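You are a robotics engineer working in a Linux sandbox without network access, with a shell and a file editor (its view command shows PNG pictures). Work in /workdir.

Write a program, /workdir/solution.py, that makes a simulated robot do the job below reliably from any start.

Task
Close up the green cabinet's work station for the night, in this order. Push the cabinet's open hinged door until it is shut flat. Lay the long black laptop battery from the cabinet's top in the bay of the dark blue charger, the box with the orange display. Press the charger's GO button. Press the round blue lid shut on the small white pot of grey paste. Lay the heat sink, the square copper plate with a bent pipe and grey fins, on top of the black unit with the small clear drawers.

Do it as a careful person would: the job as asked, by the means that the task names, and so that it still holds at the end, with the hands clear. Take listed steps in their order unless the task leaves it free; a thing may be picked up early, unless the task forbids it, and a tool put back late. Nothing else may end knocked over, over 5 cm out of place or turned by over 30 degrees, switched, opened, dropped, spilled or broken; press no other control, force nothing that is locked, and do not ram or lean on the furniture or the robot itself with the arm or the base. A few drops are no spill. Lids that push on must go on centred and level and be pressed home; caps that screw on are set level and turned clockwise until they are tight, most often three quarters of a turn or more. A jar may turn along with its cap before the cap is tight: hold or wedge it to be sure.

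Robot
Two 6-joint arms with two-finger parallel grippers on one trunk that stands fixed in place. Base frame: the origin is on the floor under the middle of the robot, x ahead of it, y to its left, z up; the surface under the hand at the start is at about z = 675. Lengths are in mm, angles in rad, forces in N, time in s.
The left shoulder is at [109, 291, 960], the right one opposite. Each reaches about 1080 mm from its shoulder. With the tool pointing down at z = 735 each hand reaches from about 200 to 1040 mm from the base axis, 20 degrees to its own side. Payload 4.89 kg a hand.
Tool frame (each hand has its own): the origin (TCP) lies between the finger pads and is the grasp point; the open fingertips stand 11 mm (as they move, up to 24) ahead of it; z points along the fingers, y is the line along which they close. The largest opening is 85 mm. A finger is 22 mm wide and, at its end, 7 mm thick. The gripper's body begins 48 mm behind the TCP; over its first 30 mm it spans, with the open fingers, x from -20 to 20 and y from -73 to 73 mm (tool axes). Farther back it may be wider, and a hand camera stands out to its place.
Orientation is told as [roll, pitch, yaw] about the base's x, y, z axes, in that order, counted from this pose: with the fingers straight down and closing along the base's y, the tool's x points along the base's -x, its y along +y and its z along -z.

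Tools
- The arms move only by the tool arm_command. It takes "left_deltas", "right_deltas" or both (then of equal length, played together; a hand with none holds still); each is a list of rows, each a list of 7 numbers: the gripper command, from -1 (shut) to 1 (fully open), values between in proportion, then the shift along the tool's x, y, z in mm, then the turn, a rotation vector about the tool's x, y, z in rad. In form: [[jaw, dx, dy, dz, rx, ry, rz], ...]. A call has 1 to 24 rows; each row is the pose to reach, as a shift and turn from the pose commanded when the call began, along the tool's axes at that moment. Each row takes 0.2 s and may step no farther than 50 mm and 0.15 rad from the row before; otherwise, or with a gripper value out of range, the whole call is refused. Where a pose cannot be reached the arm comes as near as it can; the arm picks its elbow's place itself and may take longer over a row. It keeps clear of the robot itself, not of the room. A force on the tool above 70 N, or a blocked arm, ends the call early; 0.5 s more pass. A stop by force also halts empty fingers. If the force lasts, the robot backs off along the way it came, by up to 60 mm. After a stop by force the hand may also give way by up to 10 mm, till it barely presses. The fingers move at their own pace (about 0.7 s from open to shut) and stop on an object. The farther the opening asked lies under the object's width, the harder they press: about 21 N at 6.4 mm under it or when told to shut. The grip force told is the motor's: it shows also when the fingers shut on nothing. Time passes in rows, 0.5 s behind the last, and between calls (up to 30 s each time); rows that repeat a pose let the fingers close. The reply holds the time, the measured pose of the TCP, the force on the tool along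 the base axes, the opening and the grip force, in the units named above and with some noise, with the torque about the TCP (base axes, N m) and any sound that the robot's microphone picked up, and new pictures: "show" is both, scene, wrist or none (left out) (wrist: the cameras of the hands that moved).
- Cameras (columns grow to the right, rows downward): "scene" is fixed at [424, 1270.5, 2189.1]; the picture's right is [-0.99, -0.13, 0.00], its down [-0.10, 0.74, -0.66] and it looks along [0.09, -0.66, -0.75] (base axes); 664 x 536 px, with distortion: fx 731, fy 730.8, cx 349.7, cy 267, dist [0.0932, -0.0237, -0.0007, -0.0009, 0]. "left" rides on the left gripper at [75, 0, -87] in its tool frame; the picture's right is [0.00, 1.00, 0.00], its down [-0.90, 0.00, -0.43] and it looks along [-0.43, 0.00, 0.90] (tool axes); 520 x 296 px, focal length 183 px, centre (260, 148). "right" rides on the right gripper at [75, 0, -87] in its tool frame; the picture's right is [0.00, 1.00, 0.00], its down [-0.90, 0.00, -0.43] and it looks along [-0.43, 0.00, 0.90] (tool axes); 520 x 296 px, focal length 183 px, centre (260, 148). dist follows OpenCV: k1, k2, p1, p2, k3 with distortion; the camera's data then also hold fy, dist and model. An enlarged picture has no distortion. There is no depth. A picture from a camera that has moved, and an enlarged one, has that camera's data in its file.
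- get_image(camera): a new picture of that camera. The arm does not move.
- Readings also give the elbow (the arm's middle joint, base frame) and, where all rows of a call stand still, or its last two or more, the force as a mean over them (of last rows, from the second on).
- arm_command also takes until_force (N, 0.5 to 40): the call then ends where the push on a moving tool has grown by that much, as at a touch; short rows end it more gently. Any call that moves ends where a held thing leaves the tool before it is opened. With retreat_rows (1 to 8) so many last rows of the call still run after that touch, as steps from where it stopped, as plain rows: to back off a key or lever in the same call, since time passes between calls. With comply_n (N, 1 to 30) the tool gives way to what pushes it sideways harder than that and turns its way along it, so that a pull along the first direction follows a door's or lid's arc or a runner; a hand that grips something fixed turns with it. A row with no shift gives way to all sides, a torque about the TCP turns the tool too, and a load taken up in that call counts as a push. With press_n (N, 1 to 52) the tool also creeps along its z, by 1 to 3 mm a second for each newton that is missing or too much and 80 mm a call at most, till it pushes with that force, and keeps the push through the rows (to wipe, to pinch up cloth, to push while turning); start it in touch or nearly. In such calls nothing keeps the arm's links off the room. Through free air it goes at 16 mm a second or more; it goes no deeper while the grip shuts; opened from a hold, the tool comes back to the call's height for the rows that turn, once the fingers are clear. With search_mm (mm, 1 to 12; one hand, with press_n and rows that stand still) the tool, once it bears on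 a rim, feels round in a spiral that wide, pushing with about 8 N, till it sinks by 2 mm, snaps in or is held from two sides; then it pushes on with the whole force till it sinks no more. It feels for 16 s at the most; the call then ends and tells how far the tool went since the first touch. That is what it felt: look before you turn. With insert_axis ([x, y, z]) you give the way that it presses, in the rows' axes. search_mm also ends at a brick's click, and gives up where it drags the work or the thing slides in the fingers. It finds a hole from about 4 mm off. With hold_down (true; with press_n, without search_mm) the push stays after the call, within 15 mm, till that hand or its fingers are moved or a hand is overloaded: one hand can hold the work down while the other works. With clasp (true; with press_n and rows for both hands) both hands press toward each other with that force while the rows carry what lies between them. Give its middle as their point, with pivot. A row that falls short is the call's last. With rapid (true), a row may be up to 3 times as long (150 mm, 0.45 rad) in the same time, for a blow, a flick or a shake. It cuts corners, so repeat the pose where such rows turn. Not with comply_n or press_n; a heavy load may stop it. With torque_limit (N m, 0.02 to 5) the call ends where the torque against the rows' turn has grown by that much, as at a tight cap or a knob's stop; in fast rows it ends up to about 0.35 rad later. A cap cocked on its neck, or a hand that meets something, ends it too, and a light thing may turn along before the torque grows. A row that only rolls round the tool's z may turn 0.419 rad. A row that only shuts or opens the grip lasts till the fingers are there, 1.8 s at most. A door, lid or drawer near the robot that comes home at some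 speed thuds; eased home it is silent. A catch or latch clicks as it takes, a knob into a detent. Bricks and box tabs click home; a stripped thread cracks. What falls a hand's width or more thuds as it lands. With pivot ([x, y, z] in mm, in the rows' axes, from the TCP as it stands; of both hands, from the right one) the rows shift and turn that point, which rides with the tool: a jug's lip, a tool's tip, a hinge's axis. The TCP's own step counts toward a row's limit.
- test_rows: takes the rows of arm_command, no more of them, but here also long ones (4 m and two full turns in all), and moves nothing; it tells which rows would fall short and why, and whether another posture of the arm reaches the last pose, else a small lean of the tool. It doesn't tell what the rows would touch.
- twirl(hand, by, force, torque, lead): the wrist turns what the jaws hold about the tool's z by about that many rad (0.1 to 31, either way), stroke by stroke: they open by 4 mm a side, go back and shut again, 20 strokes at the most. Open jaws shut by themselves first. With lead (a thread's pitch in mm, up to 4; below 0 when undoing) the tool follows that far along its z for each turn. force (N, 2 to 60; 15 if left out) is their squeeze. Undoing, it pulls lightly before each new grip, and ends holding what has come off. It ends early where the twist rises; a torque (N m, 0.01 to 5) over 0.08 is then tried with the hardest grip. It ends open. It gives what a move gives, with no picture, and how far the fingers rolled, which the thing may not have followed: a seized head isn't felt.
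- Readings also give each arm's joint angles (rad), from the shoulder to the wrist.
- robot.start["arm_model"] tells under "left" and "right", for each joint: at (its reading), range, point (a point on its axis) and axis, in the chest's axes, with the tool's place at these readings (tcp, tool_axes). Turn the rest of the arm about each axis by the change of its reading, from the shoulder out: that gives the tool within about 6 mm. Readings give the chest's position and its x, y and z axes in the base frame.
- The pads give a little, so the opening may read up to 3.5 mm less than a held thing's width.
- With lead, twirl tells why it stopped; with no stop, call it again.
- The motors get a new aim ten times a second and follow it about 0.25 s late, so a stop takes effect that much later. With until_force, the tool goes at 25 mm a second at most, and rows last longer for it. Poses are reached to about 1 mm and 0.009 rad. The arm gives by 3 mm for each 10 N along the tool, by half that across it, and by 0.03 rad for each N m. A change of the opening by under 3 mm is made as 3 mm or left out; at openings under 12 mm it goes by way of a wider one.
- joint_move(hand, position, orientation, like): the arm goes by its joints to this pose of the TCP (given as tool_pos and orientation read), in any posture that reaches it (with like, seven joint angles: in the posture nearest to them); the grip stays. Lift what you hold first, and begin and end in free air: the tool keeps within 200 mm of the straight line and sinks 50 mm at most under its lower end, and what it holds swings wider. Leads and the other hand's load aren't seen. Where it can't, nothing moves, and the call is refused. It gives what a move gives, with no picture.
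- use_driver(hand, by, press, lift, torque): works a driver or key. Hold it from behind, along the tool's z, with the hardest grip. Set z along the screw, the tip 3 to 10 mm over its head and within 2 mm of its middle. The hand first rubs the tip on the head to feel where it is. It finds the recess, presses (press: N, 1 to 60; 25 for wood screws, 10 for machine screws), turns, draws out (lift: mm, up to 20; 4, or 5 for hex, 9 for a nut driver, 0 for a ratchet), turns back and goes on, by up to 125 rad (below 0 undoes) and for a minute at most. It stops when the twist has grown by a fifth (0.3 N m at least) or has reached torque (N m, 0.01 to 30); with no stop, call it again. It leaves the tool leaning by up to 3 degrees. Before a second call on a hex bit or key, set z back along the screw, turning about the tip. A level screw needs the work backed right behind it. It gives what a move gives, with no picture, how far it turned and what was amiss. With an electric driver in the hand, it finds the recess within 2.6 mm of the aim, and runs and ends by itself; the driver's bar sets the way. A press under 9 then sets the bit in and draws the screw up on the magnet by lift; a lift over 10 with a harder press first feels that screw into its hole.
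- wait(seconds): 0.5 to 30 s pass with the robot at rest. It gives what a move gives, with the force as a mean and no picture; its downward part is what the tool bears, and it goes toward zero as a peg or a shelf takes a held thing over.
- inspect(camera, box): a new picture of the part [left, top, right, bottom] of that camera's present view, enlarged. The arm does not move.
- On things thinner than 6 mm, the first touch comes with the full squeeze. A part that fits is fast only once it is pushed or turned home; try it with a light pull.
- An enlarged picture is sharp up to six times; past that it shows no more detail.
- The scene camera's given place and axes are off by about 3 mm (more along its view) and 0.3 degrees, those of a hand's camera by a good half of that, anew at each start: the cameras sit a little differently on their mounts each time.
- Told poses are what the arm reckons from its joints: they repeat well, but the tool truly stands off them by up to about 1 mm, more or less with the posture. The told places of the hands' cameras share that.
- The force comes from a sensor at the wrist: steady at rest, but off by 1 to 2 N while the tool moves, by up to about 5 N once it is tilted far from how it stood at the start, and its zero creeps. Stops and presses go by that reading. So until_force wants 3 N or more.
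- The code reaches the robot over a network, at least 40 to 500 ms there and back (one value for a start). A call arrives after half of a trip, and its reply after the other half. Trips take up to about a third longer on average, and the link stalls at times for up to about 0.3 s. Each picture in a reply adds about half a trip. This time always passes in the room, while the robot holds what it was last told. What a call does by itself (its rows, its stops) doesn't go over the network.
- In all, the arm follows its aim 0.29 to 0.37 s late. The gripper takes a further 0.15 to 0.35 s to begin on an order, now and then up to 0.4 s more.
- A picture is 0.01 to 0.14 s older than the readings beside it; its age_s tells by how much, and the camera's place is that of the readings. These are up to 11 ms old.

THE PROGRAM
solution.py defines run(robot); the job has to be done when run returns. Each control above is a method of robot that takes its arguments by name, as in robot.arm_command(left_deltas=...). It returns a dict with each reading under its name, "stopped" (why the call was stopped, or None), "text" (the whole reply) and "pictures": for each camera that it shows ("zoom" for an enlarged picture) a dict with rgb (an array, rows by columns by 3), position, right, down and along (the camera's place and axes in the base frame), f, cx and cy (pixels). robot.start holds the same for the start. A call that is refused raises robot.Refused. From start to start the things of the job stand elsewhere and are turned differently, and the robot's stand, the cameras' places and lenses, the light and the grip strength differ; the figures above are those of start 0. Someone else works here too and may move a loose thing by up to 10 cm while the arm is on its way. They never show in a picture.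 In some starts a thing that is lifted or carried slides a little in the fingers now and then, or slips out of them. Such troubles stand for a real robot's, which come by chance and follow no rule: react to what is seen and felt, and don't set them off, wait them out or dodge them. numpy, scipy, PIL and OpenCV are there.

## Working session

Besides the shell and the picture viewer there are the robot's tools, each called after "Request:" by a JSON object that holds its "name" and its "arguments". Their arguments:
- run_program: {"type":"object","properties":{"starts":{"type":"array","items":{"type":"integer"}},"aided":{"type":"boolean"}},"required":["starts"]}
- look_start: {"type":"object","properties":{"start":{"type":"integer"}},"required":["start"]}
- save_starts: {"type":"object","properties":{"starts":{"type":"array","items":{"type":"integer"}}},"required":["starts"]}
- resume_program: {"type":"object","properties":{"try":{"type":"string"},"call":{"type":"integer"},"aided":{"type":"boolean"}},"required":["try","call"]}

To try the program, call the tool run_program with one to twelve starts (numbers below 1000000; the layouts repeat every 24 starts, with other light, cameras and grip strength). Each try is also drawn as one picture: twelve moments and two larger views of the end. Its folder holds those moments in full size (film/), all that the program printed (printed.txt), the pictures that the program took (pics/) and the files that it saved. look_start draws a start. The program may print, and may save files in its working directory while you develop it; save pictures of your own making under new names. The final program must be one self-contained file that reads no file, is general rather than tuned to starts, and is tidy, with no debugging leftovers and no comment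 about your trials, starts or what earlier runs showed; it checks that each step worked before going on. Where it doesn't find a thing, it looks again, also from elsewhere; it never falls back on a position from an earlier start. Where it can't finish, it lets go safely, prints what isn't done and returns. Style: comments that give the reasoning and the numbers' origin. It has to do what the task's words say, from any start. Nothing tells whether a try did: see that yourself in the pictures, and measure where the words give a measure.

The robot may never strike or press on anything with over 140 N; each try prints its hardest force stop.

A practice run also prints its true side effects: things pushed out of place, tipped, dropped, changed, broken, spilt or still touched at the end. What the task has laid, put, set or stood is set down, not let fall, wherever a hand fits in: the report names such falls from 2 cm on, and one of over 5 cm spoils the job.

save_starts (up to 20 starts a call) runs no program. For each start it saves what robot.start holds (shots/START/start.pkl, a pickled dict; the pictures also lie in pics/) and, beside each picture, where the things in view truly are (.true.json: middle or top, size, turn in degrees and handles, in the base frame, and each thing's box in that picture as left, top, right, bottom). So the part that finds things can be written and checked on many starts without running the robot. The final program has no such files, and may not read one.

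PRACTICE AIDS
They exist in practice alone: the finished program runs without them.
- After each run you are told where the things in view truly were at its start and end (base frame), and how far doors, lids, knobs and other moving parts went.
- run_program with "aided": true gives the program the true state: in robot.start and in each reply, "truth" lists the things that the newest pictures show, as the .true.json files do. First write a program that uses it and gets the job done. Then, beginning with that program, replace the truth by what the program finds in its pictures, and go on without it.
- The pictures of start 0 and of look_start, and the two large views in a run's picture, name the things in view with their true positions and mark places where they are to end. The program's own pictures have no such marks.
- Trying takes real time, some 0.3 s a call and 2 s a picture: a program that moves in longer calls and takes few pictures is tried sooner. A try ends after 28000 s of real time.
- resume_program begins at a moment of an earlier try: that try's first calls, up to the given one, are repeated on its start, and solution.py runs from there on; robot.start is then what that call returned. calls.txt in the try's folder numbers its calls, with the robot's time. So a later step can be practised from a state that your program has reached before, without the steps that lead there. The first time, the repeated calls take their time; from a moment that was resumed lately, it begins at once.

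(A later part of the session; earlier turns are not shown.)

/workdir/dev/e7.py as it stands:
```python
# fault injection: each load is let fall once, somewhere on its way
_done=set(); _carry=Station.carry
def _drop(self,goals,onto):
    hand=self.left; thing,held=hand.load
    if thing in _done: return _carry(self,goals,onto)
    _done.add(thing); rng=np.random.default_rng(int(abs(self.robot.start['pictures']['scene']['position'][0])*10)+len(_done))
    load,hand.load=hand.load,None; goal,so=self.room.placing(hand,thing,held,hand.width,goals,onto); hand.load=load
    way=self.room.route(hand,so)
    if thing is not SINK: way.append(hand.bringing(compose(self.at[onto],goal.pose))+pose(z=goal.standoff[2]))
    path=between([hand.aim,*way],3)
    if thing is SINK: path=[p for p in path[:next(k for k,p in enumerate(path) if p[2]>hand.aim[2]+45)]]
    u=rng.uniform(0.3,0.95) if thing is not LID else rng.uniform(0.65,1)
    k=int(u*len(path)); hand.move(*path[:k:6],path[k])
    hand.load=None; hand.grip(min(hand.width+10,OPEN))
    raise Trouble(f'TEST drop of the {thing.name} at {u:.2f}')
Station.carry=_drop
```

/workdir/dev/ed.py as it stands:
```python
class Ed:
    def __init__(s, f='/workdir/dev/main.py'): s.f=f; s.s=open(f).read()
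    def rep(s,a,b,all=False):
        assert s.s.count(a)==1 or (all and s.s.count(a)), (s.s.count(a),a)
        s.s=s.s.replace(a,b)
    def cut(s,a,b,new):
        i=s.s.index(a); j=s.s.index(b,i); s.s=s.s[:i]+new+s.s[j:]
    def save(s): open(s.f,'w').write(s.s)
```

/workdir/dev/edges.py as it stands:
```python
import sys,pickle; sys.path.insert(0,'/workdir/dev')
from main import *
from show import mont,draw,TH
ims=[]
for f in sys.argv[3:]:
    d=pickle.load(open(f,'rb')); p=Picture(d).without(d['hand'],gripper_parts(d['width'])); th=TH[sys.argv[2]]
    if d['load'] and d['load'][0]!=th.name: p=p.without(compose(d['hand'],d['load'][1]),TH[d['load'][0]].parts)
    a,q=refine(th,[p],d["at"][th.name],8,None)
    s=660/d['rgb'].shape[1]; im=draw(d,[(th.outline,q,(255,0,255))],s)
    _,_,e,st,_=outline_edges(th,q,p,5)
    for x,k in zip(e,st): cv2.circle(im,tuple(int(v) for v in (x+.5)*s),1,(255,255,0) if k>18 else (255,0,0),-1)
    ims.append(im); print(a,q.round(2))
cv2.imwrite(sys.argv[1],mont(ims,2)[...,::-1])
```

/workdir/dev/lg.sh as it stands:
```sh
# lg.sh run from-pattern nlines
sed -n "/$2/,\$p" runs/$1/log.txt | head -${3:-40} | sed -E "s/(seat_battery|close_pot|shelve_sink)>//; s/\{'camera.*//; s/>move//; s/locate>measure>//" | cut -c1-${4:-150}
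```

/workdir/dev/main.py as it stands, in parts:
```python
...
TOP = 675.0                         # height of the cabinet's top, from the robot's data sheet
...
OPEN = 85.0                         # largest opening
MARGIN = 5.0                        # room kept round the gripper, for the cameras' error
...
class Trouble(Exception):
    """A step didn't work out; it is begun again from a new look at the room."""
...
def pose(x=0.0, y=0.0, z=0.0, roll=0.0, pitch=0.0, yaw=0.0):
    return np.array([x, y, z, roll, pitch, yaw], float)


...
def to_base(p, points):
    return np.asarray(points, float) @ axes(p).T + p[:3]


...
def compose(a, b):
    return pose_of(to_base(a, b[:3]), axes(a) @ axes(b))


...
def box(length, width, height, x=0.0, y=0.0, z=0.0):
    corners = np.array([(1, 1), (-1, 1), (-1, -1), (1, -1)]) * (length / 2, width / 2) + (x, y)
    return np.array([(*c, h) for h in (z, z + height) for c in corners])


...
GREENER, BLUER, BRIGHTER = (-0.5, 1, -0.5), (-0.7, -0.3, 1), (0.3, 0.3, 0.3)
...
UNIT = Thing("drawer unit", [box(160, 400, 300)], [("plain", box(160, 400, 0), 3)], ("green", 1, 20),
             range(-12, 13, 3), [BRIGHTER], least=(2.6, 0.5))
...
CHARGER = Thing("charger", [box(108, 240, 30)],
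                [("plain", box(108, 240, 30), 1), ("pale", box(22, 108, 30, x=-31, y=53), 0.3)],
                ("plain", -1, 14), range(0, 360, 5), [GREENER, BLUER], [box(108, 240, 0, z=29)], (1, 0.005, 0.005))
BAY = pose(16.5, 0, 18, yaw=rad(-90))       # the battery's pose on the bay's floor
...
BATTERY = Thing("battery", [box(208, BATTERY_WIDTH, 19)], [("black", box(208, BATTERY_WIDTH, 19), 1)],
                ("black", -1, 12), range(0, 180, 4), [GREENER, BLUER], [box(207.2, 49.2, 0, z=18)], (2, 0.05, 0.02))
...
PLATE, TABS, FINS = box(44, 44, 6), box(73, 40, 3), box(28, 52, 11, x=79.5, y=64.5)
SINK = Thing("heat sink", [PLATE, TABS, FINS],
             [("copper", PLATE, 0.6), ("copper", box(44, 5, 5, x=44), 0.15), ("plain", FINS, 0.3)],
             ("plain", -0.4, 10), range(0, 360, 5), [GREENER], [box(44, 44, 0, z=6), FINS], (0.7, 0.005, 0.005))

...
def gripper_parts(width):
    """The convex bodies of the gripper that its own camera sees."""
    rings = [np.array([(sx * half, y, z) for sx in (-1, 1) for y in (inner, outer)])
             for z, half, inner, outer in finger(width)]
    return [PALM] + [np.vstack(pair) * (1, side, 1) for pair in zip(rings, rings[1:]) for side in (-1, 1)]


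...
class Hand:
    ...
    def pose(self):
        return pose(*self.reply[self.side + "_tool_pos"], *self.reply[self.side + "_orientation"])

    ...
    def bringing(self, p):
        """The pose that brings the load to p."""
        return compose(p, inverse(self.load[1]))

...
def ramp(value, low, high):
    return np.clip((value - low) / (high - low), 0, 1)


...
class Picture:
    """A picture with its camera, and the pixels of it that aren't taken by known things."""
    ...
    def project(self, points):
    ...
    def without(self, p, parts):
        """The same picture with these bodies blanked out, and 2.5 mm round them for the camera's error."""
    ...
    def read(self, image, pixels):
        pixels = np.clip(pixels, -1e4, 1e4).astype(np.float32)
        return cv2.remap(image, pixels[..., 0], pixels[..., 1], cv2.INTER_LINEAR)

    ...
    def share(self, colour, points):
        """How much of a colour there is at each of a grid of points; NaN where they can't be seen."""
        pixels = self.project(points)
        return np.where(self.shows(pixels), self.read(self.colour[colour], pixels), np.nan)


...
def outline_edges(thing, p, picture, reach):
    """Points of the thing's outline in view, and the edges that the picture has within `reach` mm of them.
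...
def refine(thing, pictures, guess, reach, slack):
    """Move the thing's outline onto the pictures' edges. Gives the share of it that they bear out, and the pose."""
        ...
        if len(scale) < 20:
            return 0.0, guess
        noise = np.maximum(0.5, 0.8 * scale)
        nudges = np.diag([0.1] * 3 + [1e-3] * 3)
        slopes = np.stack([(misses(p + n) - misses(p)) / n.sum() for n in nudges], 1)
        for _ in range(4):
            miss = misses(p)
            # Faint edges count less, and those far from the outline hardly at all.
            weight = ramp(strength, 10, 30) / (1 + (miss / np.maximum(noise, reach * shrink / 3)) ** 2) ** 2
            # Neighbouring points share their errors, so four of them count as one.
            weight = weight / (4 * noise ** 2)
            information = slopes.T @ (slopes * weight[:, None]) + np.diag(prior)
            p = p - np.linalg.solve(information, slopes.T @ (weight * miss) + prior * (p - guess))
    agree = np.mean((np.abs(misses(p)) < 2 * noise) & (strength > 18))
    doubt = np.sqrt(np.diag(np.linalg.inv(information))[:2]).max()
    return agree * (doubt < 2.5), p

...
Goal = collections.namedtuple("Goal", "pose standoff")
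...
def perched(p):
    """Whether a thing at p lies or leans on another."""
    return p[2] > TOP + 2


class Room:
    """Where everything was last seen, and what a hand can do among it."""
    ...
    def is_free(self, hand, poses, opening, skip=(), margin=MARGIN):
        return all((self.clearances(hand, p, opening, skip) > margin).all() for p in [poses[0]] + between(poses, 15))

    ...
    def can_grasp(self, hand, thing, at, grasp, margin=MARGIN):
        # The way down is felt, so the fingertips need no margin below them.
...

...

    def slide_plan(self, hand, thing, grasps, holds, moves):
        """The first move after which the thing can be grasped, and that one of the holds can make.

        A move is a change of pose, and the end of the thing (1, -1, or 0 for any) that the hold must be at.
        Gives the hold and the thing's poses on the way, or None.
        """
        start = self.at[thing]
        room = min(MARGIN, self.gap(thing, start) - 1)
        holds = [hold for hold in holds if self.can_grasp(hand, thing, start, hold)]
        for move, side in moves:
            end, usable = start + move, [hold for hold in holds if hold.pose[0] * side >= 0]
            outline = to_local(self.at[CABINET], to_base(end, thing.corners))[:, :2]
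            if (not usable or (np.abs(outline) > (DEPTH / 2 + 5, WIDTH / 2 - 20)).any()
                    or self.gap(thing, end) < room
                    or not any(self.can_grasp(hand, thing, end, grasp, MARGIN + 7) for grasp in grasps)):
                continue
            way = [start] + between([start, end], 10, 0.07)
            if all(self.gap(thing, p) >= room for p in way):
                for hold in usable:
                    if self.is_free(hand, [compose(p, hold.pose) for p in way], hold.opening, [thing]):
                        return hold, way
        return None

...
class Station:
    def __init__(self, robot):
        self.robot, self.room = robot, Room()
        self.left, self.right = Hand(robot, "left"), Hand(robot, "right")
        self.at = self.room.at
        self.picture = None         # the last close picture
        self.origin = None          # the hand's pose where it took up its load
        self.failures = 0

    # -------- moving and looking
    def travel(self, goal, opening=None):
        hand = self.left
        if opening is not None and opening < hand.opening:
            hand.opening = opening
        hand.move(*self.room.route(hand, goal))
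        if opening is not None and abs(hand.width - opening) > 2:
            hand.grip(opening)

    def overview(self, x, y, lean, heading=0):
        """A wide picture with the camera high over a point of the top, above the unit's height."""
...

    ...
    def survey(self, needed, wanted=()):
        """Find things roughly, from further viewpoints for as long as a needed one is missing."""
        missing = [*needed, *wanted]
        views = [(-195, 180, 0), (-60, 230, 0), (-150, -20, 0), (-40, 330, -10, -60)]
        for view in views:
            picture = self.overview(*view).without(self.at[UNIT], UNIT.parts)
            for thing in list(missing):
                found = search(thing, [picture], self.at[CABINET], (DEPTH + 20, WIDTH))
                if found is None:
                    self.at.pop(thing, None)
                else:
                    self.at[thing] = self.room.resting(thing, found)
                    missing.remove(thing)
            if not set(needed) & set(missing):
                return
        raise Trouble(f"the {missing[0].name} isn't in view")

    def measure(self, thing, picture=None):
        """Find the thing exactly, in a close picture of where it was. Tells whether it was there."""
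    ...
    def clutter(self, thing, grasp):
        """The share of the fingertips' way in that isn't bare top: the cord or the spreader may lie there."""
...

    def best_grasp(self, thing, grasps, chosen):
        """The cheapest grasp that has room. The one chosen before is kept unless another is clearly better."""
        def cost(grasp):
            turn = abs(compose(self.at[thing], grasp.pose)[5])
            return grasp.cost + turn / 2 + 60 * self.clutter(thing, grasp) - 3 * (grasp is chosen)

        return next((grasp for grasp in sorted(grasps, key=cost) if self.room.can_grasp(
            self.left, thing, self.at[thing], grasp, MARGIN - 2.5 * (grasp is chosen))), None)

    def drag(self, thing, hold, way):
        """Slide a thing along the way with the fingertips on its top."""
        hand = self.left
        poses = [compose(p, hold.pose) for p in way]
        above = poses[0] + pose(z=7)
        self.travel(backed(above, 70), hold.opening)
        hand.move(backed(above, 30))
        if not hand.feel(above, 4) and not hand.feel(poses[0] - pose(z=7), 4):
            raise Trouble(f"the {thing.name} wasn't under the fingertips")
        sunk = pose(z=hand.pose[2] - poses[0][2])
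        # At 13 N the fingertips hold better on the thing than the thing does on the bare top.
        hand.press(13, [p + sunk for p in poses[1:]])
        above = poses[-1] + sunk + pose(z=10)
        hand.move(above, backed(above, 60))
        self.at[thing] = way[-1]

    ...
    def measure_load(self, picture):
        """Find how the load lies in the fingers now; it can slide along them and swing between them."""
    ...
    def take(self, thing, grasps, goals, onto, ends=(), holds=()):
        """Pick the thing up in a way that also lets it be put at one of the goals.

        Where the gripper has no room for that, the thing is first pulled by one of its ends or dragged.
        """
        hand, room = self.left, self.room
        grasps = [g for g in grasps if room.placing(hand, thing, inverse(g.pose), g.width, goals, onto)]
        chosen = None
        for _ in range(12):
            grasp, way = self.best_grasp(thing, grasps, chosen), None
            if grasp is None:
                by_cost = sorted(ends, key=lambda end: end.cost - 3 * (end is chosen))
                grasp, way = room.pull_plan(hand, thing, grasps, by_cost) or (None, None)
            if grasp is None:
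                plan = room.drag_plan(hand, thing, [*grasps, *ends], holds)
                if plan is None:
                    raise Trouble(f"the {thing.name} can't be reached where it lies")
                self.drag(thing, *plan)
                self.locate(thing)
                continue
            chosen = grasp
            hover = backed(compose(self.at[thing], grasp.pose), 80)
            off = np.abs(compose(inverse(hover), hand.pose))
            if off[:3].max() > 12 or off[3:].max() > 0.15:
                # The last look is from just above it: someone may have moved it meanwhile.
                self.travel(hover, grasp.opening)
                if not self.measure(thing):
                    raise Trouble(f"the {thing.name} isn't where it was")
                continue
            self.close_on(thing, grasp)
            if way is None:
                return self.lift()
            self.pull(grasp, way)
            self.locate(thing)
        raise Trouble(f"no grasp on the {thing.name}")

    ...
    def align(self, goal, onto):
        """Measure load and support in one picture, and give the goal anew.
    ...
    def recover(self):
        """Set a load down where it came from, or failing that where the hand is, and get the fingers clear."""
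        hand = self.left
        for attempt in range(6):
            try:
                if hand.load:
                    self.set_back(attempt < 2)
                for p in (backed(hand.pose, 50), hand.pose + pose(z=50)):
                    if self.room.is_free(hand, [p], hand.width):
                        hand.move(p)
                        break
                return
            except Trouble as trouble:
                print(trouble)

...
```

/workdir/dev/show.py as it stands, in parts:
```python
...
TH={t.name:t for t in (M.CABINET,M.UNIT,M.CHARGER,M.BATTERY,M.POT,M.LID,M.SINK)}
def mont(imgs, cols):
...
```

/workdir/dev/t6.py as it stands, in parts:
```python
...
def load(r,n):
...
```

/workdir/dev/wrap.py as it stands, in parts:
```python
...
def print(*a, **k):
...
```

```bash
cd /workdir && grep -n "heat sink" runs/021_start67/log.txt | cut -c1-170 | head -24; echo; sh dev/lg.sh 021_start65 "TEST drop of the lid" 200 170 | grep -E "lid|pot |close_on|set_back" | grep -v "^ *search" | cut -c1-175 | head -70
```

```text
28:      search heat sink [785.8 300.6 674.4 -0.2 0.1 -19.8] err [ 1.5 -2.1 -0.3] yaw -19.0 tilt 0
81:      search heat sink [783.3 300.5 674.4 -0.2 0.1 -19.8] err [-1.  -2.1 -0.3] yaw -19.0 tilt 0
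138:      search heat sink [783.3 300.5 674.4 -0.2 0.1 -19.8] err [-1.  -2.1 -0.3] yaw -19.0 tilt 0
176:      search heat sink [783.3 303.0 674.4 -0.2 0.1 -19.8] err [-1.   0.4 -0.3] yaw -19.0 tilt 0
223:      search heat sink [783.3 300.5 674.4 -0.2 0.1 -19.8] err [-1.  -2.1 -0.3] yaw -19.0 tilt 0
226:      search heat sink [785.2 301.3 675.0 0.0 -0.0 -19.8] err [ 0.9 -1.4  0.5] yaw -19.0 tilt 0
227:      search heat sink [785.2 302.6 675.0 0.0 -0.0 -19.8] err [ 0.9 -0.1  0.5] yaw -19.0 tilt 0
228:      fit heat sink [785.0 301.3 675.2 0.0 -0.0 -20.2] err [ 0.8 -1.7  0.7] yaw -19.0 tilt 0
231:      search heat sink None 
232:      search heat sink None 
233:      fit heat sink None 
234:!! lay the heat sink on the unit: the heat sink isn't where it was
239:      search heat sink None 
242:      search heat sink [783.3 300.5 674.4 -0.2 0.1 -19.8] err [-1.  -2.1 -0.3] yaw -19.0 tilt 0
245:      search heat sink [783.3 301.9 675.0 0.0 -0.0 -19.8] err [-1.  -0.8  0.5] yaw -19.0 tilt 0
246:      search heat sink [785.2 302.6 675.0 0.0 -0.0 -19.8] err [ 0.9 -0.1  0.5] yaw -19.0 tilt 0
247:      fit heat sink [784.5 301.6 675.3 0.0 -0.1 -20.3] err [ 0.4 -1.5  0.9] yaw -19.0 tilt 0
250:      search heat sink None 
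251:      search heat sink None 
252:      fit heat sink None 
253:!! lay the heat sink on the unit: the heat sink isn't where it was
258:      search heat sink None 
261:      search heat sink [783.3 303.0 674.4 -0.2 0.1 -19.8] err [-1.   0.4 -0.3] yaw -19.0 tilt 0
264:      search heat sink [784.5 301.9 675.0 0.0 -0.0 -19.8] err [ 0.2 -0.8  0.5] yaw -19.0 tilt 0

!! press the lid on the pot: TEST drop of the lid at 0.97
      fit lid [743.4 318.5 694.9 0.4 -0.1 0.1] err [ 0.4 -1.5  1.9] yaw -91.0 tilt 17
138 236.0 press_lid>touch>travel 2 [743.2 317.9 767.5 0.2 -0.1 -30.0] F [0.6, 0.2, 0.1] w 0.0 33.5 
139 236.9 press_lid>touch 1 [743.2 317.8 740.1 0.1 0.0 -30.0] F [0.3, 0.3, 0.7] w 0.0 33.6 
140 238.6 press_lid>touch>feel 6 [743.8 317.8 729.5 0.2 0.0 -30.0] F [-0.7, 0.4, 1.9] w 0.0 34.0 TOUCH
141 240.6 press_lid>press 6 [744.8 318.2 727.4 0.5 0.0 -30.0] F [-0.7, 1.6, 24.3] w 0.0 31.5 
142 241.5 press_lid 1 [742.9 318.3 755.4 0.2 -0.1 -30.0] F [0.8, 0.0, -0.2] w 0.0 33.9 
143 243.7 set_lid>take>travel 4 [744.0 318.0 798.2 0.0 0.3 0.3] F [0.2, -0.6, 0.0] w 0.0 34.1 
144 245.8 set_lid>take>travel>grip 3 [744.1 318.0 798.2 0.0 0.3 0.3] F [0.6, -0.7, 0.0] w 68.8 0.0 
145 set_lid>take>measure>look inspect 
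      fit lid [742.7 319.4 693.4 2.6 1.3 0.1] err [-2.2 -0.8  1.4] yaw -90.0 tilt 18
146 247.4 set_lid>take>close_on 3 [743.7 319.3 748.3 0.1 0.1 0.3] F [0.8, 0.4, 1.3] w 68.8 0.0 
147 249.8 set_lid>take>close_on>feel 8 [743.9 318.9 718.1 0.1 0.1 0.3] F [0.6, 0.5, 0.3] w 68.8 0.0 
148 252.2 set_lid>take>close_on>grip 3 [743.9 318.8 718.2 0.1 0.1 0.3] F [0.5, 0.5, 0.4] w 48.8 41.3 
149 254.1 set_lid>take>lift 5 [744.3 319.2 747.1 0.1 0.1 0.3] F [0.2, 0.4, -0.4] w 48.8 41.4 
150 255.2 set_lid>_drop>carry>travel 2 [788.3 320.5 729.2 0.1 0.1 0.3] F [0.2, 0.3, 0.2] w 48.8 41.8 
151 set_lid>align>look inspect 
      fit lid [789.4 319.8 702.0 0.6 15.5 0.2] err [ 1.7 -0.2 -1.2] yaw -90.0 tilt 18
!! press the lid on the pot: the lid lies askew in the fingers
152 256.6 recover>set_back 2 [789.2 320.8 759.8 0.1 0.1 0.3] F [0.4, 0.5, -0.2] w 48.8 42.0 
153 258.0 recover>set_back>travel 3 [744.8 318.7 789.3 0.1 0.1 0.3] F [0.8, 0.2, -1.0] w 48.8 41.9 
154 262.8 recover>set_back>feel 21 [745.5 318.9 717.9 0.1 0.1 0.3] F [-0.1, 0.3, 1.9] w 48.8 41.6 TOUCH
155 264.6 recover>set_back>release>grip 3 [745.2 318.8 717.4 0.1 0.1 0.3] F [0.1, 0.2, 0.3] w 60.5 0.0 
156 265.7 recover>set_back>release 1 [744.9 318.5 761.8 0.1 0.0 0.3] F [-0.5, 0.1, -0.2] w 60.5 0.0 
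      fit lid [745.5 318.7 697.8 -0.4 -0.1 0.1] err [-1.5 -0.3  5.8] yaw -90.0 tilt 19
163 275.8 press_lid>touch>travel 2 [744.7 318.1 766.7 -0.1 0.0 30.2] F [0.2, -0.1, 0.4] w 0.0 34.0 
164 276.8 press_lid>touch 1 [744.8 318.3 739.7 -0.1 0.1 30.2] F [0.4, -0.3, 0.1] w 0.0 34.1 
165 278.3 press_lid>touch>feel 6 [744.9 318.1 730.1 -0.1 0.1 30.2] F [1.1, -0.1, 0.9] w 0.0 33.8 TOUCH
166 280.2 press_lid>press 6 [746.4 318.0 727.6 -0.2 0.1 30.2] F [-2.4, 0.4, 23.9] w 0.0 31.9 
167 281.2 press_lid 1 [745.1 318.1 755.7 -0.1 0.0 30.2] F [1.1, 0.2, -0.4] w 0.0 33.6 
168 283.4 set_lid>take>travel 4 [745.7 319.1 798.2 -0.1 0.0 0.3] F [-0.3, -0.5, 0.0] w 0.0 33.6 
169 285.5 set_lid>take>travel>grip 3 [745.7 319.0 798.5 -0.1 0.0 0.3] F [0.0, -0.4, -0.2] w 68.5 0.0 
170 set_lid>take>measure>look inspect 
      fit lid None 
!! press the lid on the pot: the lid isn't where it was
      fit lid [751.3 318.4 695.7 2.6 37.1 0.1] err [ 3.3 -0.8  2.6] yaw -90.0 tilt 23
177 296.5 set_lid>take>travel 3 [791.4 312.8 791.3 3.1 22.1 -0.4] F [1.2, -0.1, 0.7] w 69.2 0.0 
178 set_lid>take>measure>look inspect 
      fit lid [751.6 317.7 692.1 0.7 -0.0 0.1] err [ 0.6 -1.3  0.1] yaw -90.0 tilt 23
179 298.7 set_lid>take>travel 6 [725.5 317.6 798.1 0.0 -14.9 0.0] F [0.6, -0.2, -1.1] w 69.2 0.0 
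180 set_lid>take>measure>look inspect 
      fit lid None 
!! press the lid on the pot: the lid isn't where it was
      fit lid [750.5 317.7 693.1 -0.0 0.3 0.1] err [-0.5 -1.3  1.1] yaw -90.0 tilt 23
187 309.2 set_lid>take>travel 5 [750.1 318.0 798.4 0.1 0.0 0.3] F [1.5, 0.2, 0.4] w 69.2 0.0 
188 set_lid>take>measure>look inspect 
      fit lid [746.0 319.2 695.0 2.1 0.8 0.1] err [-4.9  0.   3. ] yaw -90.0 tilt 23
189 310.9 set_lid>take>close_on 3 [746.2 319.3 748.3 0.2 0.1 0.3] F [-0.1, 0.5, 0.3] w 69.2 0.0 
190 313.2 set_lid>take>close_on>feel 8 [746.2 319.3 718.7 0.2 0.0 0.3] F [0.5, 0.2, 0.2] w 69.2 0.1 
191 315.2 set_lid>take>close_on>grip 3 [746.2 319.4 718.8 0.2 0.0 0.3] F [0.4, 0.4, 0.4] w 48.8 40.8 
192 317.1 set_lid>take>lift 5 [745.9 319.4 747.8 0.2 0.0 0.3] F [0.3, -0.4, -0.5] w 48.8 40.7 
193 318.3 set_lid>_drop>carry>travel 2 [786.5 320.1 729.8 0.2 0.0 0.3] F [0.7, -0.2, 0.3] w 48.8 41.0 
194 set_lid>align>look inspect 
      fit lid [792.1 319.7 700.1 0.6 19.6 0.2] err [ 2.8 -0.3 -3.1] yaw -88.0 tilt 23
!! press the lid on the pot: the lid lies askew in the fingers
195 319.6 recover>set_back 2 [786.5 320.1 760.5 0.2 0.0 0.3] F [0.6, 0.4, 0.1] w 48.8 40.8 
196 320.8 recover>set_back>travel 2 [746.1 319.7 789.7 0.2 0.0 0.3] F [0.6, 0.2, -0.5] w 48.8 41.5 
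197 325.7 recover>set_back>feel 21 [746.2 320.0 718.5 0.2 0.0 0.3] F [1.2, -0.4, 2.3] w 48.8 40.7 TOUCH
198 327.4 recover>set_back>release>grip 3 [746.1 320.0 718.5 0.2 0.0 0.3] F [0.9, -0.4, 1.0] w 60.8 0.1 
199 328.6 recover>set_back>release 2 [746.0 320.0 762.8 0.2 -0.1 0.3] F [0.3, -0.6, -0.1] w 60.8 0.1 
      fit lid [749.6 320.2 694.7 0.2 0.1 0.1] err [-1.4  0.2  3.7] yaw -88.0 tilt 23
206 339.1 set_lid>take>travel 5 [749.5 320.1 796.7 0.0 0.2 0.3] F [1.0, 0.2, 0.3] w 69.2 0.0 
207 set_lid>take>measure>look inspect 
      fit lid [744.1 319.7 697.1 2.2 0.9 0.1] err [-6.8 -0.4  6.1] yaw -88.0 tilt 23
208 340.7 set_lid>take>close_on 3 [743.6 319.0 746.9 -0.1 0.3 0.4] F [0.3, -0.1, 0.5] w 69.2 0.0 
209 343.0 set_lid>take>close_on>feel 8 [744.0 319.2 717.3 -0.1 0.3 0.4] F [0.1, -0.1, 0.4] w 69.2 0.0 
210 345.6 set_lid>take>close_on>grip 3 [744.0 319.2 717.3 -0.1 0.3 0.4] F [0.2, -0.2, 0.3] w 49.2 41.8 
211 347.5 set_lid>take>lift 4 [743.9 319.0 745.0 -0.1 0.3 0.4] F [0.9, -0.7, 0.2] w 49.2 42.2 
212 348.6 set_lid>_drop>carry>travel 2 [785.7 319.5 726.4 -0.1 0.3 0.4] F [0.0, -0.5, -0.2] w 49.2 41.3 
213 set_lid>align>look inspect 
```

```bash
cd /workdir && sed -n 224,234p runs/021_start67/log.txt | cut -c1-150; n=$(sed -n 230p runs/021_start67/log.txt | cut -d' ' -f1); m=$(sed -n 225p runs/021_start67/log.txt | cut -d' ' -f1); python3 dev/show.py dev/m.png 2 1.3 runs/021_start67/p$m.pkl runs/021_start67/p$n.pkl
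```

```text
139 253.5 shelve_sink>locate>travel>move 8 [868.2 321.4 821.0 -0.1 5.1 -0.1] F [0.2, 0.6, -0.4] w 85.2 0.1 
140 shelve_sink>locate>measure>look inspect {'camera': 'left', 'box': [89, 0, 415, 185]}
      search heat sink [785.2 301.3 675.0 0.0 -0.0 -19.8] err [ 0.9 -1.4  0.5] yaw -19.0 tilt 0
      search heat sink [785.2 302.6 675.0 0.0 -0.0 -19.8] err [ 0.9 -0.1  0.5] yaw -19.0 tilt 0
      fit heat sink [785.0 301.3 675.2 0.0 -0.0 -20.2] err [ 0.8 -1.7  0.7] yaw -19.0 tilt 0
141 259.0 shelve_sink>take>travel>move 13 [865.4 286.4 774.9 0.0 -25.0 69.4] F [0.5, -0.9, 0.1] w 48.4 0.1 
142 shelve_sink>take>measure>look inspect {'camera': 'left', 'box': [202, 23, 470, 176]}
      search heat sink None 
      search heat sink None 
      fit heat sink None 
!! lay the heat sink on the unit: the heat sink isn't where it was
```

View /workdir/dev/m.png

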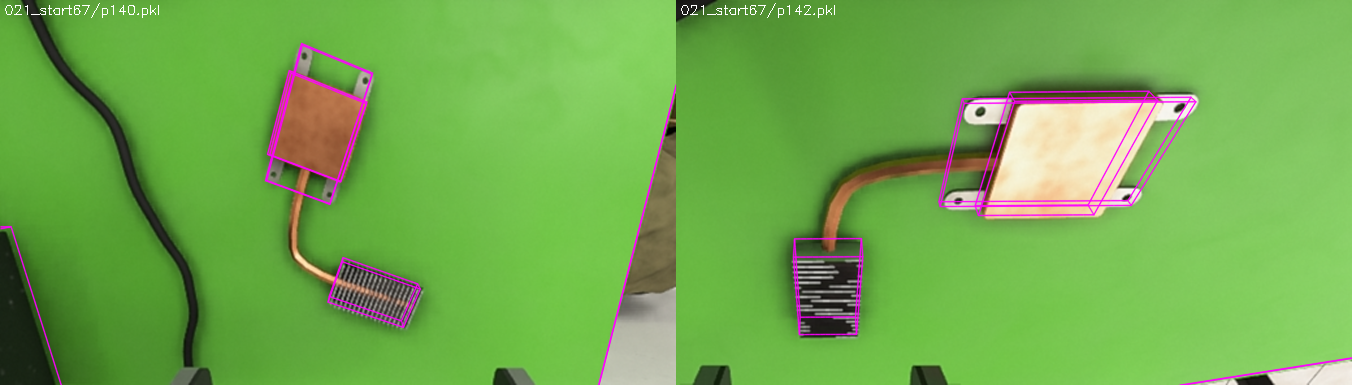

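```bash
cd /workdir && cat > dev/t16.py <<'E'
import sys,pickle,glob; sys.path.insert(0,'/workdir/dev')
from main import *
from show import TH
d=pickle.load(open('runs/021_start67/p142.pkl','rb')); at={TH[k]:v for k,v in d['at'].items()}
pic=Picture(d).without(d['hand'],gripper_parts(d['width']))
a,p=refine(SINK,[pic],at[SINK],10,None); print(a,p-at[SINK])
pts,n,e,st,sc=outline_edges(SINK,p,pic,2); m=((pic.project(to_base(p,pts))-e)*n).sum(1)*sc
for k in range(0,len(pts),6): print(pts[k].round(),round(m[k],1),round(st[k]),end=' | ')
g=to_base(p,[[(x,y,6) for x in range(-18,19,2)] for y in range(-18,19,2)]); v=pic.read(pic.rgb,pic.project(g)).reshape(-1,3)
print(); print(np.percentile(v,(10,50,90),axis=0).round(), np.median(pic.read(d['rgb'].astype('f4'),pic.project(g)).reshape(-1,3),0))
# brightest non-copper things in surveys
for f in sorted(glob.glob('runs/019_start*/p018.pkl'))[:8]:
    d=pickle.load(open(f,'rb')); pic=Picture(d); T={t['name']:t for t in d['truth']}; out=[]
    for nm,r,z in (('thermal paste pot',20,20),('plastic paste spreader',2,4)):
        if nm in T:
            c=np.r_[T[nm]['centre'][:2],TOP+z]; g=c+np.array([[(r*math.cos(a),r*math.sin(a),0) for a in np.arange(0,6.2,.2)]])
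            out.append(np.percentile(pic.read(pic.rgb,pic.project(g))[0],90,axis=0).round())
    print(f,*out)
E
python3 dev/t16.py; python3 dev/edges.py dev/m.png "heat sink" runs/021_start67/p142.pkl
```

```text
0.4423076923076923 [-5.20459916e-01 -3.72318823e-01  7.04795177e-01  2.12791914e-03
 -1.69690870e-03  5.20577319e-04]
[ 21. -22.   6.] 0.7 31 | [ 11. -22.   6.] 0.0 33 | [  2. -22.   6.] -0.1 36 | [ -8. -22.   6.] -0.2 37 | [-18. -22.   6.] -0.3 35 | [-22. -16.   6.] -2.1 17 | [-22.  -5.   6.] -1.9 23 | [-22.   5.   6.] -2.1 20 | [-22.  16.   6.] 2.4 0 | [-17.  22.   6.] -1.1 29 | [-5. 22.  6.] -1.3 32 | [ 7. 22.  6.] -1.4 30 | [19. 22.  6.] -1.5 31 | [22. 13.  6.] -0.9 7 | [22.  2.  6.] 2.9 -2 | [ 22. -10.   6.] 0.3 27 | [ 22. -21.   6.] 1.2 15 | [66. 58. 11.] 0.6 37 | [66. 78. 11.] -0.1 39 | [72. 90. 11.] -1.6 36 | [87. 90. 11.] -0.0 41 | [94. 78. 11.] 0.4 35 | [94. 58. 11.] -0.6 30 | [94. 38.  9.] -0.9 8 | [85. 38.  0.] 0.9 9 | [71. 38.  0.] 0.8 12 | 
[[191. 175. 120.]
 [191. 192. 141.]
 [192. 200. 155.]] [245.59375 230.34375 189.09375]
runs/019_start45/p018.pkl [131. 145. 119.] [179. 181. 161.]
runs/019_start46/p018.pkl [127. 132. 118.] [172. 173. 155.]
runs/019_start47/p018.pkl [134. 142. 124.] [180. 180. 166.]
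runs/019_start48/p018.pkl [140. 148. 126.] [181. 179. 161.]
runs/019_start50/p018.pkl [138. 150. 130.] [184. 180. 168.]
runs/019_start51/p018.pkl [141. 151. 127.] [174. 175. 159.]
runs/019_start53/p018.pkl [126. 137. 116.] [173. 175. 157.]
runs/019_start54/p018.pkl [128. 142. 118.] [178. 179. 161.]
0.42948717948717946 [ 7.8481e+02  3.0091e+02  6.7542e+02  0.0000e+00 -0.0000e+00 -3.5000e-01]
```

```bash
cd /workdir && python3 - <<'E'
import sys; sys.path.insert(0,'dev')
from ed import Ed
e=Ed()
e.rep('''    copper = ramp((r - g) / (r + 15), 0.1, 0.25)
    plain = (1 - green) * (1 - blue)
''','''    plain = (1 - green) * (1 - blue)
    # Where copper mirrors a lamp it turns a bright yellow.
    copper = np.maximum(ramp((r - g) / (r + 15), 0.1, 0.25), plain * ramp(r, 125, 150) * ramp((r - b) / (r + 15), 0.13, 0.2))
''')
e.save()
E
cat > dev/t17.py <<'E'
# margins of searches and fits in the pictures of natural runs
import sys,pickle,glob,re; sys.path.insert(0,'/workdir/dev')
import numpy as np, main as M
from multiprocessing import Pool
from show import TH
rec=[]
_fit,_ref,_search=M.fit,M.refine,M.search
def fit(thing,pics,guesses,reach=10.0,slack=None):
    res=[_ref(thing,pics,g,reach,slack) for g in guesses]; rec.append(('fit',thing.name,max(r[0] for r in res))); return _fit(thing,pics,guesses,reach,slack)
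def search(thing,*a,**k):
    keep=thing.least_match; lo,hi=0.0,1.4
    for _ in range(5):
        thing.least_match=(lo+hi)/2
        if _search(thing,*a,**k) is None: hi=thing.least_match
        else: lo=thing.least_match
    thing.least_match=keep; rec.append(('search',thing.name,lo)); return _search(thing,*a,**k)
M.fit=fit
def jobs(r):
    L=open(r+'/log.txt').read().split('\n'); out=[]; cnt={}
    for k,l in enumerate(L):
        m=re.match(r'(\d+) (\S*look) ',l)
        if not m: continue
        who=m.group(2); nx=re.match(r' +(?:search|fit) (charger|battery|pot|lid|heat sink) ',L[k+1])
        if not nx or 'shelved' in who or 'survey' in who: continue
        kind='align' if 'align' in who else 'lift' if 'lift' in who else 'hover' if 'take>measure' in who else 'locate'
        cnt[kind,nx.group(1)]=cnt.get((kind,nx.group(1)),0)+1
        if cnt[kind,nx.group(1)]<=3: out.append((f'{r}/p{int(m.group(1)):03d}.pkl',kind,nx.group(1)))
    return out
def one(j):
    f,kind,n=j; d=pickle.load(open(f,'rb')); th=TH[n]; rec.clear()
    pic=M.Picture(d).without(d['hand'],M.gripper_parts(d['width']))
    st=object.__new__(M.Station); st.room=M.Room(); st.at=st.room.at; st.at.update({TH[k]:v for k,v in d['at'].items()})
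    class H: pass
    h=st.left=H(); h.pose=d['hand']; h.look=lambda *a:pic; h.load=d['load'] and (TH[d['load'][0]],d['load'][1])
    try:
        if kind=='align': st.align(M.Goal(M.pose(),0),M.CHARGER if th is M.BATTERY else M.POT)
        elif kind=='lift': st.measure_load(pic)
        else:
            st.measure(th,pic); search(th,[pic.without(st.at[M.UNIT],M.UNIT.parts)],M.compose(st.at[th],M.pose(*th.middle[:2])),(2*th.radius+90,)*2,2)
    except (M.Trouble,KeyError): pass
    return [(kind,*r,re.sub(r'.*runs/(\d+)_start(\d+)/p(\d+).pkl',r'\1_\2/\3',f)) for r in rec]
if __name__=='__main__':
    J=[j for r in sorted(sum((glob.glob('/workdir/runs/'+g) for g in sys.argv[1:]),[])) for j in jobs(r)]
    R=sum(Pool().map(one,J),[])
    for key in sorted({r[:3] for r in R}):
        v=sorted(r[3:] for r in R if r[:3]==key)
        print(*key,len(v),'med %.2f'%v[len(v)//2][0],'low:',*['%.2f(%s)'%x for x in v[:5]])
E
time python3 dev/t17.py '01[689]*' '021*'
```

```text
align fit battery 38 med 1.00 low: 0.00(016_38/081) 0.00(016_39/044) 0.00(016_39/083) 0.00(016_39/122) 0.65(019_53/049)
align fit charger 34 med 0.79 low: 0.51(019_55/043) 0.55(018_39/044) 0.56(019_60/053) 0.56(018_44/032) 0.56(019_45/044)
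align fit lid 32 med 1.00 low: 0.81(018_43/090) 0.92(019_46/095) 0.98(019_45/087) 1.00(016_28/088) 1.00(016_34/124)
align fit pot 29 med 1.00 low: 1.00(016_28/088) 1.00(016_34/124) 1.00(016_36/131) 1.00(016_38/123) 1.00(016_39/164)
hover fit battery 74 med 0.96 low: 0.00(021_62/051) 0.00(021_69/052) 0.34(021_67/053) 0.36(021_68/040) 0.63(016_36/033)
hover fit heat sink 41 med 0.78 low: 0.37(021_67/164) 0.44(021_67/142) 0.45(021_67/152) 0.67(016_39/194) 0.68(018_32/105)
hover fit lid 36 med 1.00 low: 0.51(021_65/170) 0.61(019_46/088) 0.65(021_67/097) 0.67(021_62/139) 0.68(021_67/118)
hover search battery 74 med 0.57 low: 0.13(016_28/024) 0.13(016_40/026) 0.13(018_43/025) 0.13(019_47/024) 0.13(019_50/025)
hover search heat sink 41 med 0.83 low: 0.61(019_48/103) 0.66(016_36/148) 0.66(019_60/113) 0.70(016_28/105) 0.70(016_34/141)
hover search lid 36 med 0.79 low: 0.66(021_65/170) 0.66(021_69/111) 0.70(021_62/154) 0.70(021_65/145) 0.74(016_28/081)
lift fit battery 39 med 0.97 low: 0.71(019_60/051) 0.79(019_55/041) 0.83(019_45/042) 0.90(016_40/045) 0.90(019_61/045)
lift fit lid 31 med 1.00 low: 1.00(016_28/086) 1.00(016_34/122) 1.00(016_36/129) 1.00(016_38/121) 1.00(016_39/162)
locate fit battery 68 med 0.97 low: 0.83(019_60/022) 0.84(016_36/022) 0.85(021_65/052) 0.87(019_58/034) 0.87(016_36/031)
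locate fit charger 74 med 0.95 low: 0.74(021_69/050) 0.78(021_68/038) 0.82(021_67/051) 0.83(021_62/049) 0.85(021_62/070)
locate fit heat sink 41 med 0.77 low: 0.53(021_67/160) 0.56(021_67/140) 0.60(021_67/150) 0.62(019_46/110) 0.63(018_42/112)
locate fit lid 40 med 1.00 low: 0.50(019_46/075) 0.50(021_67/089) 0.50(021_67/110) 0.51(019_46/077) 0.53(021_67/091)
locate fit pot 31 med 1.00 low: 0.55(019_46/086) 0.60(021_62/137) 0.61(021_67/095) 0.61(021_67/116) 0.66(016_38/114)
locate search battery 68 med 0.74 low: 0.44(016_39/034) 0.48(018_44/022) 0.52(018_39/034) 0.57(019_51/022) 0.61(019_51/035)
locate search charger 74 med 1.05 low: 0.83(021_69/050) 0.87(021_68/038) 0.96(021_65/050) 1.01(016_34/020) 1.01(016_34/070)
locate search heat sink 41 med 0.87 low: 0.79(016_34/139) 0.79(016_39/179) 0.79(016_39/192) 0.79(016_39/207) 0.79(018_34/131)
locate search lid 40 med 0.74 low: 0.70(016_38/139) 0.70(021_65/137) 0.70(021_65/162) 0.74(016_28/075) 0.74(016_34/111)
locate search pot 31 med 0.79 low: 0.74(016_34/115) 0.74(018_34/107) 0.74(018_43/081) 0.74(019_47/082) 0.74(019_55/077)
real	6m10.043s
user	10m53.022s
sys	0m2.045s
```

```bash
cd /workdir && cat > dev/t18.py <<'E'
import sys,pickle; sys.path.insert(0,'/workdir/dev')
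from main import *
from show import TH, mont
ims=[]
for f in sys.argv[1:]:
    r,n=f.split('/'); d=pickle.load(open('runs/%s_start%s/p%s.pkl'%(*r.split('_'),n),'rb')); at={TH[k]:v for k,v in d['at'].items()}
    pic=Picture(d).without(d['hand'],gripper_parts(d['width']))
    load=compose(d['hand'],d['load'][1]); load=fit(BATTERY,[pic.without(at[CHARGER],CHARGER.parts)],[load],8,slack=(4,.02,.06))
    bare=pic.without(load,BATTERY.parts)
    a,p=refine(CHARGER,[bare],at[CHARGER],8,(2,.003,.003))
    pts,nn,e,st,sc=outline_edges(CHARGER,p,bare,1.6); m=((pic.project(to_base(p,pts))-e)*nn).sum(1)*sc
    im=d['rgb'].copy(); im[bare.free==0]//=2
    for q,mm,s,c in zip(pic.project(to_base(p,pts)),m,st,sc):
        col=(255,255,255) if abs(mm)<2*max(.5,.8*c) and s>18 else (255,0,0) if s>18 else (255,160,0)
        cv2.circle(im,tuple(int(v) for v in q),2,col,-1)
    t={t['name']:t for t in d['truth']}['battery charger']
    print(f,'%.2f'%a,np.round(to_base(p,CHARGER.middle)-t['centre'],1),'weak',np.percentile(st[st<=18],(25,50,75)).round() if (st<=18).any() else '')
    ims.append(cv2.resize(im,(624,355)))
cv2.imwrite('dev/m.png',mont(ims,2)[...,::-1])
E
python3 dev/t18.py 019_55/043 018_39/044 019_60/053 018_44/032
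```

```text
019_55/043 0.51 [ 3.5 -3.5 -1.2] weak [12. 13. 13.]
018_39/044 0.55 [ 1.9 -0.6  0.1] weak [11. 11. 12.]
019_60/053 0.56 [ 1.1  1.  -0.2] weak [14. 15. 15.]
018_44/032 0.56 [ 0.6 -1.5  0.1] weak [13. 14. 14.]
```

View /workdir/dev/m.png

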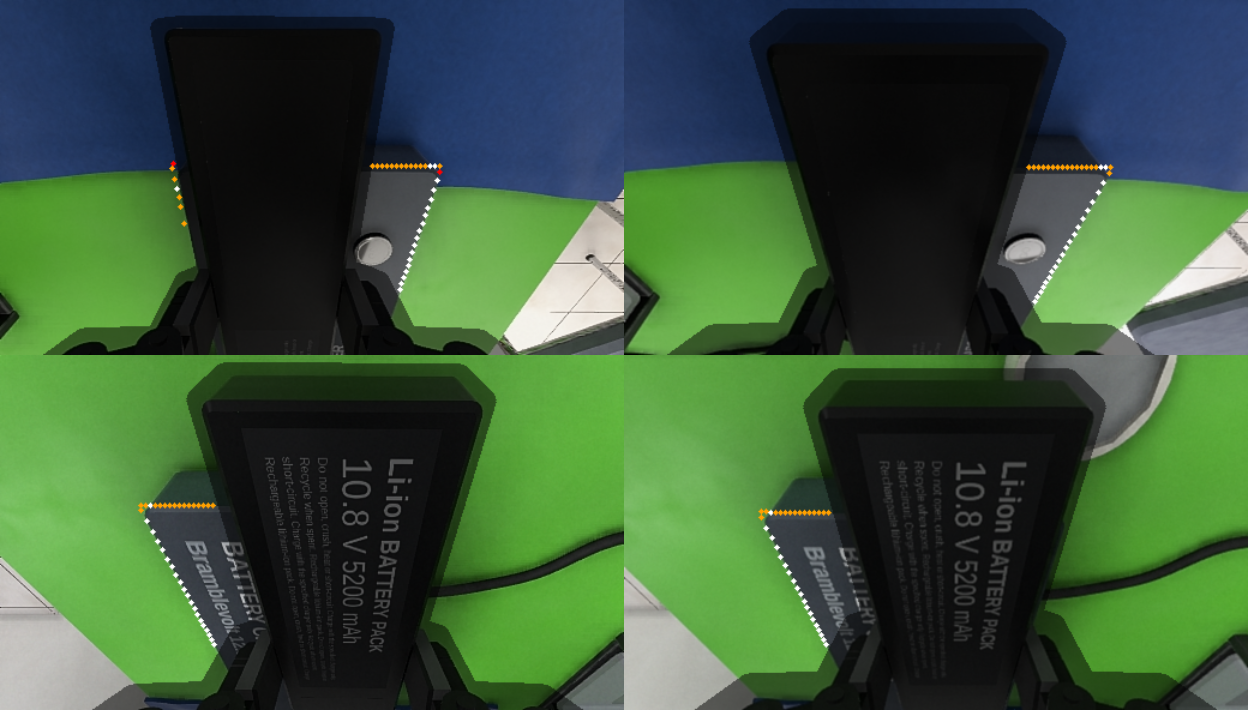

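```bash
cd /workdir && python3 - <<'E'
import sys; sys.path.insert(0,'dev')
from ed import Ed
e=Ed()
e.rep('''weight = ramp(strength, 10, 30)''','''weight = ramp(strength, 6, 30)''')
e.rep('''                ("plain", -1, 14), range(0, 360, 5), [GREENER, BLUER], [box(108, 240, 0, z=29)], (1, 0.005, 0.005))''',
'''                ("plain", -1, 14), range(0, 360, 5), [GREENER, BLUER], [box(108, 240, 0, z=29)], (1, 0.005, 0.005),
                (0.4, 0.35))''')
e.rep('''[box(44, 44, 0, z=6), FINS], (0.7, 0.005, 0.005))''','''[box(44, 44, 0, z=6), FINS], (0.7, 0.005, 0.005),
             (0.4, 0.35))''')
e.rep('''        self.picture = None         # the last close picture
        self.origin = None          # the hand's pose where it took up its load
        self.failures = 0
''','''        self.wide = self.close = None   # the last wide and close pictures
        self.origin = None              # the hand's pose where it took up its load
        self.grasp = None               # the grasp in use
        self.failed = []                # the grasps that were in use when something went wrong
        self.failures = 0               # of the present step
''')
e.rep('self.picture','self.close',all=True)
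e.rep('''            picture = self.overview(*view).without(self.at[UNIT], UNIT.parts)
            for thing in list(missing):
                found = search(thing, [picture], ''','''            self.wide = self.overview(*view).without(self.at[UNIT], UNIT.parts)
            for thing in list(missing):
                found = search(thing, [self.wide], ''')
e.cut('''    def best_grasp(self''','''    def drag(self''','''    def bias(self, grasp):
        """What is added to a grasp's cost. The one in use is kept unless another is clearly better.

        One failure may be chance; after more, another grasp is tried, which also gives other views.
        """
        return 8 * max(sum(grasp is other for other in self.failed) - 1, 0) - 3 * (grasp is self.grasp)

    def best_grasp(self, thing, grasps):
        """The cheapest grasp that has room."""
        def cost(grasp):
            turn = abs(compose(self.at[thing], grasp.pose)[5])
            return grasp.cost + self.bias(grasp) + turn / 2 + 60 * self.clutter(thing, grasp)

        return next((grasp for grasp in sorted(grasps, key=cost) if self.room.can_grasp(
            self.left, thing, self.at[thing], grasp, MARGIN - 2.5 * (grasp is self.grasp))), None)

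''')
e.rep('''        chosen = None
        for _ in range(12):
            grasp, way = self.best_grasp(thing, grasps, chosen), None
            if grasp is None:
                by_cost = sorted(ends, key=lambda end: end.cost - 3 * (end is chosen))''','''        for _ in range(12):
            grasp, way = self.best_grasp(thing, grasps), None
            if grasp is None:
                by_cost = sorted(ends, key=lambda end: end.cost + self.bias(end))''')
e.rep('''            chosen = grasp
''','''            self.grasp = grasp
''')
e.rep('''        hand = self.left
        if to_origin and np.linalg.norm''','''        hand = self.left
        if to_origin and perched(compose(self.origin, hand.load[1]) - pose(z=10)):
            self.origin = self.room.spare_place(hand, self.wide)
        if to_origin and np.linalg.norm''')
e.rep('''        """Set a load down where it came from, or failing that where the hand is, and get the fingers clear."""
        hand = self.left
''','''        """Set a load down on the top where it came from, or failing that where the hand is, and get the fingers clear."""
        hand = self.left
        self.failed.append(self.grasp)
        self.grasp = None
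''')
e.rep('''    def slide_plan(self''','''    def spare_place(self, hand, picture):
        """The hand pose that lays the load on the nearest spot which has room and which the picture shows bare."""
        thing, held = hand.load
        here, steps = compose(hand.pose, held), range(-200, 201, 20)
        for shift in sorted(itertools.product(steps, steps), key=np.linalg.norm):
            p = pose(*here[:2] + shift, TOP, yaw=here[5])
            down = pose(*(p + hand.pose - here)[:3], *hand.pose[3:])
            if (picture.share("green", to_base(p, [thing.foot])).mean() > 0.95
                    and self.is_free(hand, [down + pose(z=10), down + pose(z=70)], OPEN, margin=10)):
                return down
        raise Trouble(f"no room to put the {thing.name} down")

    def slide_plan(self''')
e.save()
E
grep -n "self.close\b" dev/main.py | head; sed -n '/def set_back/,/def shut_door/p' dev/main.py
```

```text
775:        self.wide = self.close = None   # the last wide and close pictures
871:        self.close = picture
892:        return np.nan_to_num(1 - self.close.without(self.at[thing], thing.parts).share("green", way)).mean()
1176:            if not perched(self.at[BATTERY]) or not self.measure(BATTERY, self.close):
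    def set_back(self, to_origin):
        hand = self.left
        if to_origin and perched(compose(self.origin, hand.load[1]) - pose(z=10)):
            self.origin = self.room.spare_place(hand, self.wide)
        if to_origin and np.linalg.norm((hand.pose - self.origin)[:2]) > 10:
            # It may hang lower than is known, so it goes back higher than it came.
            hand.move(hand.pose + pose(z=30))
            self.travel(self.origin + pose(z=70))
        # At 8 N a load that has swung in the fingers is pushed level again.
        hand.feel(hand.pose + pose(z=self.origin[2] - hand.pose[2] - 12), 8)
        self.release()

    def recover(self):
        """Set a load down on the top where it came from, or failing that where the hand is, and get the fingers clear."""
        hand = self.left
        self.failed.append(self.grasp)
        self.grasp = None
        for attempt in range(6):
            try:
                if hand.load:
                    self.set_back(attempt < 2)
                for p in (backed(hand.pose, 50), hand.pose + pose(z=50)):
                    if self.room.is_free(hand, [p], hand.width):
                        hand.move(p)
                        break
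                return
            except Trouble as trouble:
                print(trouble)

    # -------- the steps

    def shut_door(self):
```

```bash
cd /workdir && python3 - <<'E'
import sys; sys.path.insert(0,'dev')
from ed import Ed
e=Ed()
e.rep('''            down = pose(*(p + hand.pose - here)[:3], *hand.pose[3:])
''','''            down = hand.bringing(p)
''')
e.rep('''        return 8 * max(sum(grasp is other for other in self.failed) - 1, 0) - 3 * (grasp is self.grasp)''',
'''        return 8 * sum(grasp is other for other in self.failed) * (self.failures > 1) - 3 * (grasp is self.grasp)''')
e.save()
E
python3 dev/t8.py main '01[689]*' '021*' | grep measure | cut -c1-500; python3 dev/t18.py 019_55/043 018_39/044 019_60/053 018_44/032; cat dev/main.py dev/wrap.py dev/e7.py > solution.py; python3 -c "import solution"; rm -f log.txt
```

```text
measure charger 81 rms 2.7 bad:
measure battery 168 rms 3.2 bad: 018_34/063:9 018_42/044:8 019_55/056:8 021_69/050:15
measure pot 31 rms 2.5 bad:
measure lid 77 rms 2.3 bad: 019_46/075:None 019_46/077:None 021_65/170:None 021_67/089:None 021_67/110:None
measure heat sink 101 rms 2.6 bad: 018_32/117:None 018_34/145:None 018_39/116:None 018_42/126:None 018_43/119:None 018_44/104:None 019_46/123:None 019_47/120:None 019_48/115:None 019_50/135:None 019_51/118:None 019_53/121:None 019_54/134:None 019_55/114:None 019_58/116:None 019_60/125:None 019_61/119:None 021_65/329:None 021_67/146:None 021_67/156:None 021_68/148:None 021_69/161:None
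019_55/043 0.53 [ 3.5 -3.5 -1.3] weak [12. 13. 13.]
018_39/044 0.55 [ 1.9 -0.6  0.1] weak [11. 12. 12.]
019_60/053 0.56 [ 1.1  1.1 -0.2] weak [14. 15. 15.]
018_44/032 0.56 [ 0.6 -1.5  0.1] weak [13. 14. 14.]
```

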